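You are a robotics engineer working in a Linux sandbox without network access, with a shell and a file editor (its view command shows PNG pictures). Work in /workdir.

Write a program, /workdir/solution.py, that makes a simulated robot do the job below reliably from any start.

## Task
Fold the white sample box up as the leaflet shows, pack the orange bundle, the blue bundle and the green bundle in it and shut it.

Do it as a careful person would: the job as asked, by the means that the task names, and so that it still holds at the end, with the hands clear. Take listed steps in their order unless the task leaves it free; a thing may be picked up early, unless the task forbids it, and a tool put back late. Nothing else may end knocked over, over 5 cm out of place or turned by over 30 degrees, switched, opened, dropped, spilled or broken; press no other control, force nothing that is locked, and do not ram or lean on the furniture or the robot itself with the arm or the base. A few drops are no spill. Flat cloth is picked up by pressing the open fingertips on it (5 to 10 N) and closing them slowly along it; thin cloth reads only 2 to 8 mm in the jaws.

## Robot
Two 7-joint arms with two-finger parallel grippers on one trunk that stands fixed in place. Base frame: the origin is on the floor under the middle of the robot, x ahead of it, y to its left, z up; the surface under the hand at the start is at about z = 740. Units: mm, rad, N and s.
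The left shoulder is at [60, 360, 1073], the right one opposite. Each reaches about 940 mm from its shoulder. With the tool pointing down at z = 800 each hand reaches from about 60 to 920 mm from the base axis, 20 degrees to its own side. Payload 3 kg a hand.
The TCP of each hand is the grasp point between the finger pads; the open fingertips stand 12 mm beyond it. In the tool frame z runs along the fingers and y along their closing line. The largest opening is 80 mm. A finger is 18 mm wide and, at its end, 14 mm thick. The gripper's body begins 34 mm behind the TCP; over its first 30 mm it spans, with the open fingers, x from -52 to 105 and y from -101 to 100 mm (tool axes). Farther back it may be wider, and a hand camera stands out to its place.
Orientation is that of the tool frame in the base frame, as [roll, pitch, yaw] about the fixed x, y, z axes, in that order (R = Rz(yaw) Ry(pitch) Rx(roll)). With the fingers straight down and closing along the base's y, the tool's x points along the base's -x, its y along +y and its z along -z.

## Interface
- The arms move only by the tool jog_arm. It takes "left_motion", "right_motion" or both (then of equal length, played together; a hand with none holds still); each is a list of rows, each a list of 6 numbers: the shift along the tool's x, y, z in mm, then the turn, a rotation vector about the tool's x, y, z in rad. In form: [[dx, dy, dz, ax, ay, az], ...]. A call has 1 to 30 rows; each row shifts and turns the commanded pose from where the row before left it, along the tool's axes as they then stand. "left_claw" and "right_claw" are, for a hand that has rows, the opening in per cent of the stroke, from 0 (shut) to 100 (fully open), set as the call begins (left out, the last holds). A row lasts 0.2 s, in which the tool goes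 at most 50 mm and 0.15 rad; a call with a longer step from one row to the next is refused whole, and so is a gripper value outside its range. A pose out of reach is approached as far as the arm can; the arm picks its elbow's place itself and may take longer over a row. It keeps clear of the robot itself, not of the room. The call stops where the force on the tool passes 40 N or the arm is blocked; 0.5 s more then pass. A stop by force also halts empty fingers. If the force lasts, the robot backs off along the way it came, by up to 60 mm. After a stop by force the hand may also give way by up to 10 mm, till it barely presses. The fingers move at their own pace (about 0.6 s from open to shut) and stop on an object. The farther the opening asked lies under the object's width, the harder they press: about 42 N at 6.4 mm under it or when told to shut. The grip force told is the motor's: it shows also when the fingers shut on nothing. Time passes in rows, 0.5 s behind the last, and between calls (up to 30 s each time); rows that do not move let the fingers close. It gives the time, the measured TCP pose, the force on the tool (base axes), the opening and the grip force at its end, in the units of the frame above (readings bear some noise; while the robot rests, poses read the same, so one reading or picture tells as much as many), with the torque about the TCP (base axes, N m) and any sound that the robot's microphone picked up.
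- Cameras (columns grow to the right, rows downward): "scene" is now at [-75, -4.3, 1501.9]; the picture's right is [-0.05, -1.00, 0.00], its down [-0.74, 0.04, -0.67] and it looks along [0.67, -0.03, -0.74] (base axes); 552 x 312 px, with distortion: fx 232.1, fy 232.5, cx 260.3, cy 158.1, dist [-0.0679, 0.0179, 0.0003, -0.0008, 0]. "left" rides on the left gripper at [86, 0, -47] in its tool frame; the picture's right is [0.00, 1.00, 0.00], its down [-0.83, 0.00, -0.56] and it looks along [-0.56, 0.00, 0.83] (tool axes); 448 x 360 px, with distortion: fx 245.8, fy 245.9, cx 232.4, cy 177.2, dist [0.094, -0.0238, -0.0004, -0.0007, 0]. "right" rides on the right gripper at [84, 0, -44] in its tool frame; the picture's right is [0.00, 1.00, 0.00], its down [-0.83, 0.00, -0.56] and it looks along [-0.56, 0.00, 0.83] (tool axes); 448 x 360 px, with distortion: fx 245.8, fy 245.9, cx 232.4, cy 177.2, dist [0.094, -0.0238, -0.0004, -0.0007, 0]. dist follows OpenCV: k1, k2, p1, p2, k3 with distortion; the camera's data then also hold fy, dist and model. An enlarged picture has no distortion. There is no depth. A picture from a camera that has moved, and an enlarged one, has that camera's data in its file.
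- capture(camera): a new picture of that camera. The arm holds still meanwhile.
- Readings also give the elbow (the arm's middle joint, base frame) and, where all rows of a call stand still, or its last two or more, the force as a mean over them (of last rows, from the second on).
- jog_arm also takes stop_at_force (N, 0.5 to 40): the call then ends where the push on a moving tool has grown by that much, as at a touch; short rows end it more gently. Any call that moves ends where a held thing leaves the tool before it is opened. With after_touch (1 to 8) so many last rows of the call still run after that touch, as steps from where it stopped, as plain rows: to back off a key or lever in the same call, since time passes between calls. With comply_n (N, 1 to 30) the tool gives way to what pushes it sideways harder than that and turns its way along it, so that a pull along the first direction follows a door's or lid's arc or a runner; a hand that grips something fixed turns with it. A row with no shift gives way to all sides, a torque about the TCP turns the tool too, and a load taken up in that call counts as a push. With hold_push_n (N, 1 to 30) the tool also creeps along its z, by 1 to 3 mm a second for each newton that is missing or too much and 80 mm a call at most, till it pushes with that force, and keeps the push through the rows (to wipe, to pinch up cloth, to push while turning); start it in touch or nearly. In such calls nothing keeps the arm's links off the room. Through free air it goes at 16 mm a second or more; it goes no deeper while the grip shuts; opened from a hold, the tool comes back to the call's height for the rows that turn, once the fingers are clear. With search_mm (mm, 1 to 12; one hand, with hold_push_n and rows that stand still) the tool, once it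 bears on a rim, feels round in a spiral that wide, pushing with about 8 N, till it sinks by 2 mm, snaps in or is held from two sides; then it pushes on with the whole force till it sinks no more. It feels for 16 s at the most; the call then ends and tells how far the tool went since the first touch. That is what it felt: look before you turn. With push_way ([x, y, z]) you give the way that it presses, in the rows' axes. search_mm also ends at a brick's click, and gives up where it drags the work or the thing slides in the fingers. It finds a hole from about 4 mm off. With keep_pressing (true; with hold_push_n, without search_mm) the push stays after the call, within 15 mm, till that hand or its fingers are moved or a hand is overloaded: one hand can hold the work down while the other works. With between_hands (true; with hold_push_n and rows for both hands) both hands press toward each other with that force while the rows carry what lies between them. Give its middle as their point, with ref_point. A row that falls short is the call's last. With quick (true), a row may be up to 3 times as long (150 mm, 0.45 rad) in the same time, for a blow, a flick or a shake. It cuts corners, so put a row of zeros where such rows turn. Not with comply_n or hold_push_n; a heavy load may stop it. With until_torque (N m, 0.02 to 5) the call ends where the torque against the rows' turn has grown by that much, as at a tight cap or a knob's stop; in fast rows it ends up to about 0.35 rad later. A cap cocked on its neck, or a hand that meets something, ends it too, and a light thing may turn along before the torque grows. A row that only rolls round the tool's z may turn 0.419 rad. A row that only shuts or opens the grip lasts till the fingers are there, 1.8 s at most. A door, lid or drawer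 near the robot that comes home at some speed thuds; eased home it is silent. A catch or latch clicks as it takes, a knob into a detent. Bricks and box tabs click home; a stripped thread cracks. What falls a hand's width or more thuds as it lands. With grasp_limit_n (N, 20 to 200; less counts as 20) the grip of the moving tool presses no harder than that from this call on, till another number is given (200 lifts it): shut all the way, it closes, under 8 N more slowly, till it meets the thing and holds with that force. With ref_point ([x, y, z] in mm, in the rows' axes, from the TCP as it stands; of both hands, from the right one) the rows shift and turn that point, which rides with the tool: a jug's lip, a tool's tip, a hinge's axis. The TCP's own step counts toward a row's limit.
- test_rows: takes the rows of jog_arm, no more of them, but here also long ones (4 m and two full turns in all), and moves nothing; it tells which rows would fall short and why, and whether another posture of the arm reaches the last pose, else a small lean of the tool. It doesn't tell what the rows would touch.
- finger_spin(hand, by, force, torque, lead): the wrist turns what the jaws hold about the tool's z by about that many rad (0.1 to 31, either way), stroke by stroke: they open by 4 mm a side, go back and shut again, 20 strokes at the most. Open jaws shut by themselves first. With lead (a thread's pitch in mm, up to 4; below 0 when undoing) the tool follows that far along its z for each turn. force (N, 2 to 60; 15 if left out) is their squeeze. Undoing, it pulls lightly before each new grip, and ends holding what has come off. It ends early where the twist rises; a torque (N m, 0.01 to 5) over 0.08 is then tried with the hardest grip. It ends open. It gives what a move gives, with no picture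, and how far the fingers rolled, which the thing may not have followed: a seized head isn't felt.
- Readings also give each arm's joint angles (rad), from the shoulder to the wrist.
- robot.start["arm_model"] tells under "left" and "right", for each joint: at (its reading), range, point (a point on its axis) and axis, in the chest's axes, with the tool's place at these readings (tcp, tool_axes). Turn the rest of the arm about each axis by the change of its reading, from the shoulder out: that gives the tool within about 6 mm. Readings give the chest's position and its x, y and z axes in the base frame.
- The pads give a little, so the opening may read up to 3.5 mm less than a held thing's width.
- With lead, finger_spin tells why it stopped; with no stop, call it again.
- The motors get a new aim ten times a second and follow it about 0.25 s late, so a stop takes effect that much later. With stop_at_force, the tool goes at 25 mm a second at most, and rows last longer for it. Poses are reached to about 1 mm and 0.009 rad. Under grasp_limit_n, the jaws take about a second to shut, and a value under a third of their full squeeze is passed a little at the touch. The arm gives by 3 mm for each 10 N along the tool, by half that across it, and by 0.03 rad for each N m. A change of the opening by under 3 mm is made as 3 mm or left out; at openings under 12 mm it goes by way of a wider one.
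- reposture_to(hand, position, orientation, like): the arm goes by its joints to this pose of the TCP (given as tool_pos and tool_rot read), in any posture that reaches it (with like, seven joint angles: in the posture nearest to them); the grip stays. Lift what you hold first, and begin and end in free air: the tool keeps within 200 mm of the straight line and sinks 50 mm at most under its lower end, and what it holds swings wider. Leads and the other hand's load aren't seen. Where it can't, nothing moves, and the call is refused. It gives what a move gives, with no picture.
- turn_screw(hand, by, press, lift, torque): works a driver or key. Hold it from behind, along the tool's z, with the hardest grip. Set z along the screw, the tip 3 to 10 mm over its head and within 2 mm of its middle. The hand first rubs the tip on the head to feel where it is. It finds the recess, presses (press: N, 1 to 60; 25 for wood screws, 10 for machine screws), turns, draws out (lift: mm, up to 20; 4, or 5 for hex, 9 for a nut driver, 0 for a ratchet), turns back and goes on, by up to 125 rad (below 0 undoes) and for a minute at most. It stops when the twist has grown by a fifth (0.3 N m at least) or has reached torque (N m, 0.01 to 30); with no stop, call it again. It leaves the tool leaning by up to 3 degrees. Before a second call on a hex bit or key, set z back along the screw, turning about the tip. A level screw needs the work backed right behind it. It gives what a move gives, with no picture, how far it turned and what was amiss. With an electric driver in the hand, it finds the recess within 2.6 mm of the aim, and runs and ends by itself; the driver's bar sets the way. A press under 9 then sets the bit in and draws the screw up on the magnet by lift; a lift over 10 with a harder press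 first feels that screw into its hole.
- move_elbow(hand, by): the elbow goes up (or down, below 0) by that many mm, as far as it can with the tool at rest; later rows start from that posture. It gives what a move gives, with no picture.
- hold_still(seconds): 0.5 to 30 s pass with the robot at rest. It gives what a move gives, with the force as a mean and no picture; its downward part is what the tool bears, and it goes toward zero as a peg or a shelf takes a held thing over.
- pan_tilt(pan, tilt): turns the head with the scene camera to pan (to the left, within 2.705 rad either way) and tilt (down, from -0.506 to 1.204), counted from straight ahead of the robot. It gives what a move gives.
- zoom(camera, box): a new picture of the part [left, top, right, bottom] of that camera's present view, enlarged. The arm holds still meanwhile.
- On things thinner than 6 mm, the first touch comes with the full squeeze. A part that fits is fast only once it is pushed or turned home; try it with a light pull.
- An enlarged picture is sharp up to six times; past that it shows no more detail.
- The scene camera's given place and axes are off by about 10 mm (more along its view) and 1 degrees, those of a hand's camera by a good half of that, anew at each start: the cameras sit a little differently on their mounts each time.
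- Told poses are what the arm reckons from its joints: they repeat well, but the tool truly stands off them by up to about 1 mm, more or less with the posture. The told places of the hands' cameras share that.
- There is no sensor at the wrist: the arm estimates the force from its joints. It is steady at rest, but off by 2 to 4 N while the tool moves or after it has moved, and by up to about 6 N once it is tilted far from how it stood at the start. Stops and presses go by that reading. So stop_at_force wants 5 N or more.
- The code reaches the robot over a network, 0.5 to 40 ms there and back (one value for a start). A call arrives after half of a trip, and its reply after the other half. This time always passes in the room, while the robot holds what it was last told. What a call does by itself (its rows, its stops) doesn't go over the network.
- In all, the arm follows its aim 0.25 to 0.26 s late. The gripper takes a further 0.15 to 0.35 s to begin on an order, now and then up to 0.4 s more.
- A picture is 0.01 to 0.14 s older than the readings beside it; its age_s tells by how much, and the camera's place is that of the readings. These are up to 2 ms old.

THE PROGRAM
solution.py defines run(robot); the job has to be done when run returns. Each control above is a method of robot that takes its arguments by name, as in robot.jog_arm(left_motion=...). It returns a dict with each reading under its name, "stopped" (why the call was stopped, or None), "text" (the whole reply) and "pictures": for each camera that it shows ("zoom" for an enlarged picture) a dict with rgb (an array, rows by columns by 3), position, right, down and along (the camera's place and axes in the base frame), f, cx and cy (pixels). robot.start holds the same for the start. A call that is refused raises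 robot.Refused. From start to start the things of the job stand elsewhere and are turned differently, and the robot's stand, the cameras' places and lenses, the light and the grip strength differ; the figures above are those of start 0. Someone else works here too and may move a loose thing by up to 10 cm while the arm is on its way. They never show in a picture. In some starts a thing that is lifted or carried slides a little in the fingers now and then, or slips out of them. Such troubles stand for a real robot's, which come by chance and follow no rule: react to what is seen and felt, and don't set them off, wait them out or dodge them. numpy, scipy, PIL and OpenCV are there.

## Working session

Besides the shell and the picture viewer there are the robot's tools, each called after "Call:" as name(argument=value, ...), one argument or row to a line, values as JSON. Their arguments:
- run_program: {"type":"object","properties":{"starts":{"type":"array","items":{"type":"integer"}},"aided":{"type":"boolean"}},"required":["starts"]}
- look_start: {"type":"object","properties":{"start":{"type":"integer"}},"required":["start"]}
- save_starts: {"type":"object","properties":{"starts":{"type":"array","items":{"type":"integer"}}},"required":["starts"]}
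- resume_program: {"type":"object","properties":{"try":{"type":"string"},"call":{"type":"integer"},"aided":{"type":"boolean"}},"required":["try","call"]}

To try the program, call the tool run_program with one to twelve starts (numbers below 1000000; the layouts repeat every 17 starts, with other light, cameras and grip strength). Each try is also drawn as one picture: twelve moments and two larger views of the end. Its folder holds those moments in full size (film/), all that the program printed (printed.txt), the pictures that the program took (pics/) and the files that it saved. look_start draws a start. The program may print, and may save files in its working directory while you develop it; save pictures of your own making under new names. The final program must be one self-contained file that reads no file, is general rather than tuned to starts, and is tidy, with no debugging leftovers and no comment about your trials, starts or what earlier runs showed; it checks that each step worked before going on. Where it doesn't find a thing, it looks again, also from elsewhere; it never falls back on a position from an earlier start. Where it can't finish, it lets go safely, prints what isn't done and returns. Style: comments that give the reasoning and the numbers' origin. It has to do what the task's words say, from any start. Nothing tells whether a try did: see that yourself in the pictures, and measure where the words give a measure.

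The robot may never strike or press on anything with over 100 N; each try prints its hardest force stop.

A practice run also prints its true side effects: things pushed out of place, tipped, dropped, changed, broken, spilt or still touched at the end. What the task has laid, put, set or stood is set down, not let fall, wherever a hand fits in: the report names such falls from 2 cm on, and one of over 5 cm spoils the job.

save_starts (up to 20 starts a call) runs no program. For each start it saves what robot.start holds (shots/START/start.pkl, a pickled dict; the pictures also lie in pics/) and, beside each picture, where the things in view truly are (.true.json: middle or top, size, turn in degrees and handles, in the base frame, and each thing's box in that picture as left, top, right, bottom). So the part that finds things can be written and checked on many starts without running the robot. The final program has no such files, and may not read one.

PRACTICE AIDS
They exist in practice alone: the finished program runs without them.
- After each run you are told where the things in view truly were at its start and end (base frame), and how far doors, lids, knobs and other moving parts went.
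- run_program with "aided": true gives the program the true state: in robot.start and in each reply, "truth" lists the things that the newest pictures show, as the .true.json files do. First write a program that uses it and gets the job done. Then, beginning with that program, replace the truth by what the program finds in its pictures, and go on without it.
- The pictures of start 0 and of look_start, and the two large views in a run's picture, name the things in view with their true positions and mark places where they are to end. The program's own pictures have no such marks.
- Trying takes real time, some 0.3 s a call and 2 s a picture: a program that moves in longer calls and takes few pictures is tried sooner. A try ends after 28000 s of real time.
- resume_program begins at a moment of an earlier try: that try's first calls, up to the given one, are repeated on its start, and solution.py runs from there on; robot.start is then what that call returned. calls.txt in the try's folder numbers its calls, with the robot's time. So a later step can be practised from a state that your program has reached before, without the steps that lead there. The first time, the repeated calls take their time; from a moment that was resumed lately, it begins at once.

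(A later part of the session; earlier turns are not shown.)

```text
truly, parts that move: white sample box left front ear turns from 90 (shut) to 0 (open) degrees: -0 at the start, -52.1 to 147.5 on the way, 89.6 at the end; white sample box left side turns from 90 (shut) to 0 (open) degrees: 0 at the start, 0 to 152.9 on the way, 90.2 at the end; white sample box right side turns from 90 (shut) to 0 (open) degrees: 0 at the start, 0 to 156.7 on the way, 90.2 at the end; white sample box right back ear turns from 90 (shut) to 0 (open) degrees: 0 at the start, -64.7 to 150.4 on the way, 89.6 at the end; white sample box right front ear turns from 90 (shut) to 0 (open) degrees: -0 at the start, -64.8 to 145.4 on the way, 89.6 at the end; white sample box left back ear turns from 90 (shut) to 0 (open) degrees: 0 at the start, -52 to 148.7 on the way, 89.5 at the end; white sample box right lid wing turns from 90 (shut) to 0 (open) degrees: 0 at the start, 0 to 164.7 on the way, 97 at the end; white sample box left lid wing turns from 90 (shut) to 0 (open) degrees: 0 at the start, 0 to 161.2 on the way, 94.9 at the end
The box is folded, packed and shut.

start 1003: the program ran to its end; ended at 616 s after 402 calls; force stops 0; side effects: none; picture: runs/067_start1003/film.png
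truly, at the start (base frame, mm): white sample box middle [571.0, -52.0, 741.0], turned -90.0 degrees; orange bundle middle [721.0, 168.0, 748.0], turned 3.0 degrees; white sample box inside top [573.0, -52.0, 743.0], turned -90.0 degrees; blue bundle middle [613.0, -315.0, 748.0], turned 14.0 degrees; green bundle middle [671.0, 251.0, 748.0], turned 5.0 degrees; white sample box left side middle [571.0, 101.0, 741.0], turned to 0.0 degrees (shut 90.0, open 0.0); white sample box left front ear middle [483.0, 101.0, 741.0], turned to -0.0 degrees (shut 90.0, open 0.0); white sample box left back ear middle [658.0, 101.0, 741.0], turned to 0.0 degrees (shut 90.0, open 0.0); black thumb nut middle [650.0, 358.0, 747.0], turned -90.0 degrees; white sample box right front ear middle [484.0, -205.0, 741.0], turned to -0.0 degrees (shut 90.0, open 0.0); white sample box right side middle [572.0, -205.0, 741.0], turned to 0.0 degrees (shut 90.0, open 0.0); white sample box left lid wing middle [745.0, 90.0, 741.0], turned to 0.0 degrees (shut 90.0, open 0.0); black thumb nut middle [720.0, 358.0, 747.0], turned -90.0 degrees; white sample box front wall middle [483.0, -52.0, 741.0], turned to -0.0 degrees (shut 90.0, open 0.0); white sample box wall top middle [453.0, -52.0, 741.0], turned to -0.0 degrees (shut 90.0, open 0.0); white sample box inner wall middle [424.0, -52.0, 741.0], turned to -0.0 degrees (shut 90.0, open 0.0)
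truly, at the end (base frame, mm): white sample box middle [526.0, -53.0, 741.0], turned -88.0 degrees; orange bundle middle [529.0, -53.0, 751.0], turned -88.0 degrees; white sample box inside top [528.0, -53.0, 743.0], turned -88.0 degrees; blue bundle middle [531.0, -54.0, 767.0], turned 92.0 degrees; green bundle middle [530.0, -55.0, 783.0], turned -88.0 degrees; wire staple middle [600.0, -405.0, 757.0], turned -90.0 degrees; scrap tray middle [540.0, 460.0, 752.0], turned -90.0 degrees; wire staple middle [645.0, -405.0, 757.0], turned -90.0 degrees; black thumb nut middle [650.0, 358.0, 747.0], turned -90.0 degrees; wire staple middle [690.0, -405.0, 757.0], turned -90.0 degrees; notched rail middle [570.0, -605.0, 753.0], turned -90.0 degrees; white sample box right lid wing middle [535.0, -173.0, 776.0], turned to 95.2 degrees (shut 90.0, open 0.0); white sample box right side middle [531.0, -180.0, 768.0], turned to 90.4 degrees (shut 90.0, open 0.0); clamp bar middle [720.0, 415.0, 744.0], turned 0.0 degrees; white sample box right front ear middle [472.0, -152.0, 768.0], turned to 89.6 degrees (shut 90.0, open 0.0); white sample box right back ear middle [588.0, -148.0, 768.0], turned to 89.5 degrees (shut 90.0, open 0.0)
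truly, parts that move: white sample box left side turns from 90 (shut) to 0 (open) degrees: 0 at the start, 0 to 154.3 on the way, 90.6 at the end; white sample box left front ear turns from 90 (shut) to 0 (open) degrees: -0 at the start, -57.1 to 146.7 on the way, 89.6 at the end; white sample box left back ear turns from 90 (shut) to 0 (open) degrees: 0 at the start, -57.1 to 148.8 on the way, 89.5 at the end; white sample box right front ear turns from 90 (shut) to 0 (open) degrees: -0 at the start, -59 to 147.3 on the way, 89.6 at the end; white sample box right side turns from 90 (shut) to 0 (open) degrees: 0 at the start, 0 to 154.9 on the way, 90.4 at the end; white sample box left lid wing turns from 90 (shut) to 0 (open) degrees: 0 at the start, 0 to 161.8 on the way, 95.5 at the end; white sample box front wall turns from 90 (shut) to 0 (open) degrees: -0 at the start, -0.1 to 90.6 on the way, 89.5 at the end; white sample box wall top turns from 90 (shut) to 0 (open) degrees: -0 at the start, -0 to 98.5 on the way, 83.1 at the end
The box is folded, packed and shut.

start 1004: the program ran to its end; ended at 690 s after 451 calls; force stops 0; side effects: none; picture: runs/067_start1004/film.png
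truly, at the start (base frame, mm): white sample box middle [582.0, -143.0, 741.0], turned -95.0 degrees; orange bundle middle [574.0, 111.0, 748.0], turned 1.0 degrees; white sample box inside top [584.0, -143.0, 743.0], turned -95.0 degrees; blue bundle middle [593.0, -362.0, 748.0], turned -171.0 degrees; green bundle middle [601.0, 188.0, 748.0], turned 3.0 degrees; white sample box left side middle [595.0, 9.0, 741.0], turned to 0.0 degrees (shut 90.0, open 0.0); white sample box left back ear middle [682.0, 2.0, 741.0], turned to 0.0 degrees (shut 90.0, open 0.0); white sample box left front ear middle [508.0, 17.0, 741.0], turned to -0.0 degrees (shut 90.0, open 0.0); white sample box right front ear middle [482.0, -288.0, 741.0], turned to -0.0 degrees (shut 90.0, open 0.0); white sample box front wall middle [494.0, -136.0, 741.0], turned to -0.0 degrees (shut 90.0, open 0.0); white sample box wall top middle [465.0, -133.0, 741.0], turned to -0.0 degrees (shut 90.0, open 0.0); white sample box right side middle [569.0, -296.0, 741.0], turned to 0.0 degrees (shut 90.0, open 0.0); black thumb nut middle [600.0, 308.0, 747.0], turned -90.0 degrees; white sample box inner wall middle [435.0, -131.0, 741.0], turned to -0.0 degrees (shut 90.0, open 0.0); black thumb nut middle [670.0, 308.0, 747.0], turned -90.0 degrees; white sample box left lid wing middle [768.0, -17.0, 741.0], turned to 0.0 degrees (shut 90.0, open 0.0)
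truly, at the end (base frame, mm): white sample box middle [527.0, -40.0, 741.0], turned -89.0 degrees; orange bundle middle [530.0, -40.0, 751.0], turned -89.0 degrees; white sample box inside top [529.0, -40.0, 743.0], turned -89.0 degrees; blue bundle middle [530.0, -40.0, 767.0], turned -89.0 degrees; green bundle middle [529.0, -40.0, 783.0], turned -89.0 degrees; wire staple middle [550.0, -455.0, 757.0], turned -90.0 degrees; scrap tray middle [490.0, 410.0, 752.0], turned -90.0 degrees; wire staple middle [595.0, -455.0, 757.0], turned -90.0 degrees; wire staple middle [640.0, -455.0, 757.0], turned -90.0 degrees; black thumb nut middle [600.0, 308.0, 747.0], turned -90.0 degrees; clamp bar middle [670.0, 365.0, 744.0], turned 0.0 degrees; long squeegee middle [663.0, 540.0, 768.0], turned -90.0 degrees; black thumb nut middle [670.0, 308.0, 747.0], turned -90.0 degrees; notched rail middle [520.0, -655.0, 753.0], turned -90.0 degrees; white sample box right side middle [529.0, -166.0, 768.0], turned to 90.5 degrees (shut 90.0, open 0.0); white sample box right lid wing middle [533.0, -160.0, 776.0], turned to 96.2 degrees (shut 90.0, open 0.0)
truly, parts that move: white sample box left side turns from 90 (shut) to 0 (open) degrees: 0 at the start, 0 to 151.9 on the way, 90.6 at the end; white sample box left back ear turns from 90 (shut) to 0 (open) degrees: 0 at the start, -48.5 to 148.5 on the way, 89.6 at the end; white sample box left front ear turns from 90 (shut) to 0 (open) degrees: -0 at the start, -48.5 to 147.2 on the way, 89.6 at the end; white sample box right front ear turns from 90 (shut) to 0 (open) degrees: -0 at the start, -63.2 to 146.2 on the way, 89.6 at the end; white sample box front wall turns from 90 (shut) to 0 (open) degrees: -0 at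 the start, -0 to 90.8 on the way, 89.5 at the end; white sample box wall top turns from 90 (shut) to 0 (open) degrees: -0 at the start, -0 to 98.4 on the way, 81.6 at the end; white sample box right side turns from 90 (shut) to 0 (open) degrees: 0 at the start, 0 to 156.2 on the way, 90.5 at the end; white sample box inner wall turns from 90 (shut) to 0 (open) degrees: -0 at the start, -0 to 111.1 on the way, 97.5 at the end
While making room: stopped in row 3 (right hand): the held thing left the tool; the commanded pose is now the measured one
While trying to pack the blue bundle: stopped in row 6 (right hand): the held thing left the tool; the commanded pose is now the measured one
The box is folded, packed and shut.

start 1005: the program ran to its end; ended at 700 s after 439 calls; force stops 0; side effects: none; picture: runs/067_start1005/film.png
truly, at the start (base frame, mm): white sample box middle [660.0, -161.0, 741.0], turned 92.0 degrees; orange bundle middle [646.0, 133.0, 748.0], turned -4.0 degrees; white sample box inside top [659.0, -161.0, 743.0], turned 92.0 degrees; blue bundle middle [666.0, -374.0, 748.0], turned -5.0 degrees; green bundle middle [581.0, 208.0, 748.0], turned 0.0 degrees; white sample box left lid wing middle [490.0, -307.0, 741.0], turned to 0.0 degrees (shut 90.0, open 0.0); white sample box left back ear middle [577.0, -317.0, 741.0], turned to 0.0 degrees (shut 90.0, open 0.0); white sample box lid middle [489.0, -166.0, 741.0], turned to -0.0 degrees (shut 90.0, open 0.0); white sample box lid flap middle [411.0, -168.0, 741.0], turned to -0.0 degrees (shut 90.0, open 0.0); white sample box right back ear middle [568.0, -11.0, 741.0], turned to 0.0 degrees (shut 90.0, open 0.0); wire staple middle [550.0, -455.0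, 757.0], turned -90.0 degrees; white sample box right side middle [656.0, -8.0, 741.0], turned to 0.0 degrees (shut 90.0, open 0.0); white sample box back wall middle [572.0, -164.0, 741.0], turned to -0.0 degrees (shut 90.0, open 0.0); white sample box right lid wing middle [482.0, -25.0, 741.0], turned to 0.0 degrees (shut 90.0, open 0.0); black thumb nut middle [600.0, 308.0, 747.0], turned -90.0 degrees; wire staple middle [595.0, -455.0, 757.0], turned -90.0 degrees
truly, at the end (base frame, mm): white sample box middle [525.0, -40.0, 741.0], turned -88.0 degrees; orange bundle middle [528.0, -39.0, 751.0], turned -89.0 degrees; white sample box inside top [527.0, -40.0, 743.0], turned -88.0 degrees; blue bundle middle [529.0, -39.0, 767.0], turned 92.0 degrees; green bundle middle [528.0, -39.0, 783.0], turned -88.0 degrees; wire staple middle [550.0, -455.0, 757.0], turned -90.0 degrees; scrap tray middle [490.0, 410.0, 752.0], turned -90.0 degrees; wire staple middle [595.0, -455.0, 757.0], turned -90.0 degrees; wire staple middle [640.0, -455.0, 757.0], turned -90.0 degrees; black thumb nut middle [600.0, 308.0, 747.0], turned -90.0 degrees; clamp bar middle [670.0, 365.0, 744.0], turned 0.0 degrees; long squeegee middle [663.0, 540.0, 768.0], turned -90.0 degrees; black thumb nut middle [670.0, 308.0, 747.0], turned -90.0 degrees; notched rail middle [520.0, -655.0, 753.0], turned -90.0 degrees; white sample box right lid wing middle [533.0, -160.0, 776.0], turned to 95.4 degrees (shut 90.0, open 0.0); white sample box right side middle [529.0, -166.0, 768.0], turned to 90.6 degrees (shut 90.0, open 0.0)
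truly, parts that move: white sample box left lid wing turns from 90 (shut) to 0 (open) degrees: 0 at the start, 0 to 160.8 on the way, 94.8 at the end; white sample box left back ear turns from 90 (shut) to 0 (open) degrees: 0 at the start, -56.1 to 148.9 on the way, 89.6 at the end; white sample box lid turns from 90 (shut) to 0 (open) degrees: -0 at the start, -0 to 91.6 on the way, 91.6 at the end; white sample box lid flap turns from 90 (shut) to 0 (open) degrees: -0 at the start, -0 to 108.9 on the way, 88.1 at the end; white sample box right back ear turns from 90 (shut) to 0 (open) degrees: 0 at the start, -56.3 to 148.5 on the way, 89.5 at the end; white sample box right side turns from 90 (shut) to 0 (open) degrees: 0 at the start, 0 to 154.1 on the way, 90.6 at the end; white sample box back wall turns from 90 (shut) to 0 (open) degrees: -0 at the start, -0 to 90.5 on the way, 87.6 at the end; white sample box right lid wing turns from 90 (shut) to 0 (open) degrees: 0 at the start, 0 to 162.9 on the way, 95.4 at the end
The box is folded, packed and shut.

start 1006: the program ran to its end; ended at 686 s after 451 calls; force stops 1, the hardest at 40 N; side effects: none; picture: runs/067_start1006/film.png
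truly, at the start (base frame, mm): white sample box middle [587.0, -117.0, 741.0], turned -90.0 degrees; orange bundle middle [646.0, 127.0, 748.0], turned 2.0 degrees; white sample box inside top [589.0, -117.0, 743.0], turned -90.0 degrees; blue bundle middle [599.0, -349.0, 748.0], turned -161.0 degrees; green bundle middle [756.0, 216.0, 748.0], turned 0.0 degrees; white sample box left front ear middle [499.0, 36.0, 741.0], turned to -0.0 degrees (shut 90.0, open 0.0); black thumb nut middle [650.0, 308.0, 747.0], turned -90.0 degrees; white sample box left side middle [587.0, 36.0, 741.0], turned to 0.0 degrees (shut 90.0, open 0.0); white sample box left back ear middle [675.0, 36.0, 741.0], turned to 0.0 degrees (shut 90.0, open 0.0); scrap tray middle [540.0, 410.0, 752.0], turned -90.0 degrees; black thumb nut middle [720.0, 308.0, 747.0], turned -90.0 degrees; white sample box right side middle [587.0, -270.0, 741.0], turned to 0.0 degrees (shut 90.0, open 0.0); white sample box right front ear middle [500.0, -270.0, 741.0], turned to -0.0 degrees (shut 90.0, open 0.0); white sample box right back ear middle [675.0, -270.0, 741.0], turned to 0.0 degrees (shut 90.0, open 0.0); wire staple middle [600.0, -455.0, 757.0], turned -90.0 degrees; wire staple middle [645.0, -455.0, 757.0], turned -90.0 degrees
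truly, at the end (base frame, mm): white sample box middle [527.0, -38.0, 741.0], turned -88.0 degrees; orange bundle middle [530.0, -38.0, 751.0], turned -88.0 degrees; white sample box inside top [528.0, -38.0, 743.0], turned -88.0 degrees; blue bundle middle [529.0, -39.0, 767.0], turned -89.0 degrees; green bundle middle [524.0, -39.0, 783.0], turned -89.0 degrees; scrap tray middle [540.0, 410.0, 752.0], turned -90.0 degrees; wire staple middle [600.0, -455.0, 757.0], turned -90.0 degrees; wire staple middle [645.0, -455.0, 757.0], turned -90.0 degrees; wire staple middle [690.0, -455.0, 757.0], turned -90.0 degrees; black thumb nut middle [650.0, 308.0, 747.0], turned -90.0 degrees; clamp bar middle [720.0, 365.0, 744.0], turned 0.0 degrees; white sample box right lid wing middle [534.0, -159.0, 776.0], turned to 94.3 degrees (shut 90.0, open 0.0); white sample box right side middle [530.0, -165.0, 768.0], turned to 90.1 degrees (shut 90.0, open 0.0); notched rail middle [570.0, -655.0, 753.0], turned -90.0 degrees; long squeegee middle [713.0, 540.0, 768.0], turned -90.0 degrees; black thumb nut middle [720.0, 308.0, 747.0], turned -90.0 degrees
truly, parts that move: white sample box left front ear turns from 90 (shut) to 0 (open) degrees: -0 at the start, -59.7 to 147.7 on the way, 89.6 at the end; white sample box left side turns from 90 (shut) to 0 (open) degrees: 0 at the start, 0 to 155.1 on the way, 90.3 at the end; white sample box left back ear turns from 90 (shut) to 0 (open) degrees: 0 at the start, -59.7 to 148.4 on the way, 89.5 at the end; white sample box right side turns from 90 (shut) to 0 (open) degrees: 0 at the start, 0 to 155.5 on the way, 90.1 at the end; white sample box right front ear turns from 90 (shut) to 0 (open) degrees: -0 at the start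, -61.2 to 148.1 on the way, 89.6 at the end; white sample box right back ear turns from 90 (shut) to 0 (open) degrees: 0 at the start, -61.1 to 148.3 on the way, 89.5 at the end; white sample box left lid wing turns from 90 (shut) to 0 (open) degrees: 0 at the start, 0 to 161.4 on the way, 95.3 at the end; white sample box lid turns from 90 (shut) to 0 (open) degrees: -0 at the start, -0 to 91.9 on the way, 91.9 at the end
While trying to fold the tuck: stopped in row 6 (left hand): the force on the tool passed its limit at 40 N (the readings are from after the stop); the commanded pose is now the measured one
The box is folded, packed and shut.

start 1007: the program ran to its end; ended at 644 s after 413 calls; force stops 0; side effects: none; picture: runs/067_start1007/film.png
truly, at the start (base frame, mm): white sample box middle [563.0, -58.0, 741.0], turned -84.0 degrees; orange bundle middle [602.0, 170.0, 748.0], turned 177.0 degrees; white sample box inside top [565.0, -58.0, 743.0], turned -84.0 degrees; blue bundle middle [670.0, -310.0, 748.0], turned 167.0 degrees; green bundle middle [691.0, 268.0, 748.0], turned 175.0 degrees; black thumb nut middle [600.0, 358.0, 747.0], turned -90.0 degrees; white sample box left side middle [546.0, 94.0, 741.0], turned to 0.0 degrees (shut 90.0, open 0.0); white sample box left front ear middle [459.0, 85.0, 741.0], turned to -0.0 degrees (shut 90.0, open 0.0); black thumb nut middle [670.0, 358.0, 747.0], turned -90.0 degrees; scrap tray middle [490.0, 460.0, 752.0], turned -90.0 degrees; white sample box left back ear middle [633.0, 104.0, 741.0], turned to 0.0 degrees (shut 90.0, open 0.0); white sample box right side middle [580.0, -210.0, 741.0], turned to 0.0 degrees (shut 90.0, open 0.0); wire staple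 middle [550.0, -405.0, 757.0], turned -90.0 degrees; wire staple middle [595.0, -405.0, 757.0], turned -90.0 degrees; white sample box right front ear middle [493.0, -220.0, 741.0], turned to -0.0 degrees (shut 90.0, open 0.0); clamp bar middle [670.0, 415.0, 744.0], turned 0.0 degrees
truly, at the end (base frame, mm): white sample box middle [526.0, -53.0, 741.0], turned -89.0 degrees; orange bundle middle [529.0, -52.0, 751.0], turned 91.0 degrees; white sample box inside top [528.0, -53.0, 743.0], turned -89.0 degrees; blue bundle middle [529.0, -53.0, 767.0], turned -89.0 degrees; green bundle middle [530.0, -52.0, 783.0], turned 91.0 degrees; wire staple middle [550.0, -405.0, 757.0], turned -90.0 degrees; wire staple middle [595.0, -405.0, 757.0], turned -90.0 degrees; scrap tray middle [490.0, 460.0, 752.0], turned -90.0 degrees; wire staple middle [640.0, -405.0, 757.0], turned -90.0 degrees; black thumb nut middle [600.0, 358.0, 747.0], turned -90.0 degrees; clamp bar middle [670.0, 415.0, 744.0], turned 0.0 degrees; notched rail middle [520.0, -605.0, 753.0], turned -90.0 degrees; black thumb nut middle [670.0, 358.0, 747.0], turned -90.0 degrees; white sample box right side middle [529.0, -179.0, 768.0], turned to 90.5 degrees (shut 90.0, open 0.0); white sample box right lid wing middle [533.0, -172.0, 775.0], turned to 96.3 degrees (shut 90.0, open 0.0); long squeegee middle [663.0, 590.0, 768.0], turned -90.0 degrees
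truly, parts that move: white sample box left side turns from 90 (shut) to 0 (open) degrees: 0 at the start, 0 to 156.2 on the way, 90.5 at the end; white sample box left front ear turns from 90 (shut) to 0 (open) degrees: -0 at the start, -63.3 to 146.9 on the way, 89.6 at the end; white sample box left back ear turns from 90 (shut) to 0 (open) degrees: 0 at the start, -63.2 to 148.8 on the way, 89.5 at the end; white sample box right side turns from 90 (shut) to 0 (open) degrees: 0 at the start, 0 to 154.9 on the way, 90.5 at the end; white sample box right front ear turns from 90 (shut) to 0 (open) degrees: -0 at the start, -59.2 to 148.1 on the way, 89.6 at the end; white sample box left lid wing turns from 90 (shut) to 0 (open) degrees: 0 at the start, 0 to 161.8 on the way, 95.5 at the end; white sample box lid turns from 90 (shut) to 0 (open) degrees: -0 at the start, -0 to 92.3 on the way, 92.3 at the end; white sample box lid flap turns from 90 (shut) to 0 (open) degrees: -0 at the start, -0 to 107.8 on the way, 87.4 at the end
The box is folded, packed and shut.

start 1008: the program ran to its end; ended at 664 s after 416 calls; force stops 0; side effects: sb orange was dropped, not set down; orange bundle was let fall 5 cm into its place; picture: runs/067_start1008/film.png
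truly, at the start (base frame, mm): white sample box middle [582.0, -170.0, 741.0], turned -68.0 degrees; orange bundle middle [711.0, 88.0, 748.0], turned -170.0 degrees; white sample box inside top [583.0, -169.0, 743.0], turned -68.0 degrees; blue bundle middle [679.0, -400.0, 748.0], turned 2.0 degrees; green bundle middle [680.0, 182.0, 748.0], turned 0.0 degrees; white sample box right front ear middle [557.0, -345.0, 741.0], turned to -0.0 degrees (shut 90.0, open 0.0); white sample box right side middle [638.0, -312.0, 741.0], turned to 0.0 degrees (shut 90.0, open 0.0); white sample box front wall middle [500.0, -203.0, 741.0], turned to -0.0 degrees (shut 90.0, open 0.0); white sample box wall top middle [472.0, -214.0, 741.0], turned to -0.0 degrees (shut 90.0, open 0.0); white sample box right back ear middle [719.0, -280.0, 741.0], turned to 0.0 degrees (shut 90.0, open 0.0); white sample box inner wall middle [445.0, -224.0, 741.0], turned to -0.0 degrees (shut 90.0, open 0.0); wire staple middle [600.0, -505.0, 757.0], turned -90.0 degrees; wire staple middle [645.0, -505.0, 757.0], turned -90.0 degrees; wire staple middle [690.0, -505.0, 757.0], turned -90.0 degrees; white sample box back wall middle [664.0, -138.0, 741.0], turned to -0.0 degrees (shut 90.0, open 0.0); white sample box left lid wing middle [691.0, 25.0, 741.0], turned to 0.0 degrees (shut 90.0, open 0.0)
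truly, at the end (base frame, mm): white sample box middle [529.0, -82.0, 742.0], turned -92.0 degrees; orange bundle middle [573.0, 97.0, 762.0], turned 167.0 degrees; white sample box inside top [530.0, -82.0, 743.0], turned -92.0 degrees; blue bundle middle [679.0, -400.0, 748.0], turned 2.0 degrees; green bundle middle [680.0, 182.0, 748.0], turned 0.0 degrees; scrap tray middle [540.0, 360.0, 752.0], turned -90.0 degrees; wire staple middle [600.0, -505.0, 757.0], turned -90.0 degrees; wire staple middle [645.0, -505.0, 757.0], turned -90.0 degrees; white sample box right side middle [524.0, -208.0, 768.0], turned to 90.6 degrees (shut 90.0, open 0.0); wire staple middle [690.0, -505.0, 757.0], turned -90.0 degrees; new rubber middle [534.0, 625.0, 744.0], turned -90.0 degrees; black thumb nut middle [650.0, 258.0, 747.0], turned -90.0 degrees; long squeegee middle [713.0, 490.0, 768.0], turned -90.0 degrees; white sample box right back ear middle [586.0, -181.0, 768.0], turned to 85.7 degrees (shut 90.0, open 0.0); clamp bar middle [720.0, 315.0, 744.0], turned 0.0 degrees; black thumb nut middle [720.0, 258.0, 747.0], turned -90.0 degrees
truly, parts that move: white sample box right front ear turns from 90 (shut) to 0 (open) degrees: -0 at the start, -59.7 to 147 on the way, 89.6 at the end; white sample box right side turns from 90 (shut) to 0 (open) degrees: 0 at the start, 0 to 155.1 on the way, 90.6 at the end; white sample box front wall turns from 90 (shut) to 0 (open) degrees: -0 at the start, -0 to 90.6 on the way, 89.6 at the end; white sample box wall top turns from 90 (shut) to 0 (open) degrees: -0 at the start, -0 to 98.6 on the way, 80.1 at the end; white sample box right back ear turns from 90 (shut) to 0 (open) degrees: 0 at the start, -59.6 to 147.8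 on the way, 85.7 at the end; white sample box inner wall turns from 90 (shut) to 0 (open) degrees: -0 at the start, -0 to 108.9 on the way, 99 at the end; white sample box back wall turns from 90 (shut) to 0 (open) degrees: -0 at the start, -0.7 to 0.4 on the way, -0 at the end; white sample box left lid wing turns from 90 (shut) to 0 (open) degrees: 0 at the start, 0 to 161.9 on the way, 96.4 at the end
While trying to fold a wing of the lid: the fingers met something beside the flap
While trying to pack the orange bundle: stopped in row 7 (left hand): the held thing left the tool; the commanded pose is now the measured one
While trying to pack the orange bundle: the orange bundle is not to be seen
While trying to pack the orange bundle: the orange bundle is not to be seen
Stopped: could not pack the orange bundle. Not done: pack the bundles; shut the lid.

start 1009: the program ran to its end; ended at 630 s after 401 calls; force stops 0; side effects: none; picture: runs/067_start1009/film.png
truly, at the start (base frame, mm): white sample box middle [573.0, -61.0, 741.0], turned -100.0 degrees; orange bundle middle [696.0, 187.0, 748.0], turned -5.0 degrees; white sample box inside top [574.0, -62.0, 743.0], turned -100.0 degrees; blue bundle middle [650.0, -309.0, 748.0], turned 6.0 degrees; green bundle middle [617.0, 281.0, 748.0], turned -10.0 degrees; white sample box right side middle [546.0, -212.0, 741.0], turned to 0.0 degrees (shut 90.0, open 0.0); white sample box right front ear middle [460.0, -197.0, 741.0], turned to -0.0 degrees (shut 90.0, open 0.0); white sample box right back ear middle [632.0, -227.0, 741.0], turned to 0.0 degrees (shut 90.0, open 0.0); white sample box left front ear middle [513.0, 105.0, 741.0], turned to -0.0 degrees (shut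 90.0, open 0.0); wire staple middle [550.0, -405.0, 757.0], turned -90.0 degrees; wire staple middle [595.0, -405.0, 757.0], turned -90.0 degrees; white sample box left side middle [599.0, 90.0, 741.0], turned to 0.0 degrees (shut 90.0, open 0.0); black thumb nut middle [600.0, 358.0, 747.0], turned -90.0 degrees; wire staple middle [640.0, -405.0, 757.0], turned -90.0 degrees; white sample box front wall middle [486.0, -46.0, 741.0], turned to -0.0 degrees (shut 90.0, open 0.0); white sample box right lid wing middle [720.0, -231.0, 741.0], turned to 0.0 degrees (shut 90.0, open 0.0)
truly, at the end (base frame, mm): white sample box middle [526.0, -52.0, 741.0], turned -89.0 degrees; orange bundle middle [529.0, -51.0, 751.0], turned -89.0 degrees; white sample box inside top [528.0, -52.0, 743.0], turned -89.0 degrees; blue bundle middle [529.0, -52.0, 767.0], turned 90.0 degrees; green bundle middle [530.0, -53.0, 783.0], turned -89.0 degrees; wire staple middle [550.0, -405.0, 757.0], turned -90.0 degrees; scrap tray middle [490.0, 460.0, 752.0], turned -90.0 degrees; wire staple middle [595.0, -405.0, 757.0], turned -90.0 degrees; black thumb nut middle [600.0, 358.0, 747.0], turned -90.0 degrees; wire staple middle [640.0, -405.0, 757.0], turned -90.0 degrees; clamp bar middle [670.0, 415.0, 744.0], turned 0.0 degrees; black thumb nut middle [670.0, 358.0, 747.0], turned -90.0 degrees; notched rail middle [520.0, -605.0, 753.0], turned -90.0 degrees; white sample box right lid wing middle [531.0, -172.0, 776.0], turned to 95.4 degrees (shut 90.0, open 0.0); white sample box right side middle [528.0, -178.0, 768.0], turned to 90.8 degrees (shut 90.0, open 0.0); long squeegee middle [663.0, 590.0, 768.0], turned -90.0 degrees
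truly, parts that move: white sample box right side turns from 90 (shut) to 0 (open) degrees: 0 at the start, 0 to 155.1 on the way, 90.8 at the end; white sample box right front ear turns from 90 (shut) to 0 (open) degrees: -0 at the start, -59.6 to 148.2 on the way, 89.6 at the end; white sample box right back ear turns from 90 (shut) to 0 (open) degrees: 0 at the start, -59.5 to 150.2 on the way, 89.5 at the end; white sample box left front ear turns from 90 (shut) to 0 (open) degrees: -0 at the start, -60.3 to 146.4 on the way, 89.6 at the end; white sample box left side turns from 90 (shut) to 0 (open) degrees: 0 at the start, 0 to 155.3 on the way, 90.6 at the end; white sample box front wall turns from 90 (shut) to 0 (open) degrees: -0 at the start, -0 to 90.7 on the way, 89.5 at the end; white sample box right lid wing turns from 90 (shut) to 0 (open) degrees: 0 at the start, 0 to 161.8 on the way, 95.4 at the end; white sample box left lid wing turns from 90 (shut) to 0 (open) degrees: 0 at the start, 0 to 163.7 on the way, 96.6 at the end
The box is folded, packed and shut.
```

```bash
cd /workdir && ls && wc -l src/*.py && md5sum solution.py final.py && ls runs | tail -20
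```

```text
b.py
boxmodel.py
chk.py
drop.py
e1.py
ed.py
exp.py
exp_scoop.py
fake.py
final.py
last.sh
lb.sh
lg.sh
lib0.py
mk.sh
mont.py
o2.py
o3.py
off.py
ortho.py
pics
rs.sh
rs2.sh
runs
shots
sm.sh
solution.py
src
src_bak
st.py
st2.py
st3.py
st_old.py
start0
sw.py
sw2.py
sw3.py
t.py
t1.py
t10.py
t11.py
t2.py
t3.py
t4.py
t5.py
t6.py
t7.py
t8.py
t9.py
v
vt.py
x.py
   77 src/dev.py
  104 src/p1.py
  405 src/p2.py
  229 src/p3.py
  936 src/p4.py
 1751 total
5da15ba10c03891f9e91b89afe7d9172  solution.py
5da15ba10c03891f9e91b89afe7d9172  final.py
062_start9
063_start12
063_start14
063_start15
063_start16
063_start3
063_start7
064_start8
065_start10
066_start12
067_start1000
067_start1001
067_start1002
067_start1003
067_start1004
067_start1005
067_start1006
067_start1007
067_start1008
067_start1009
```

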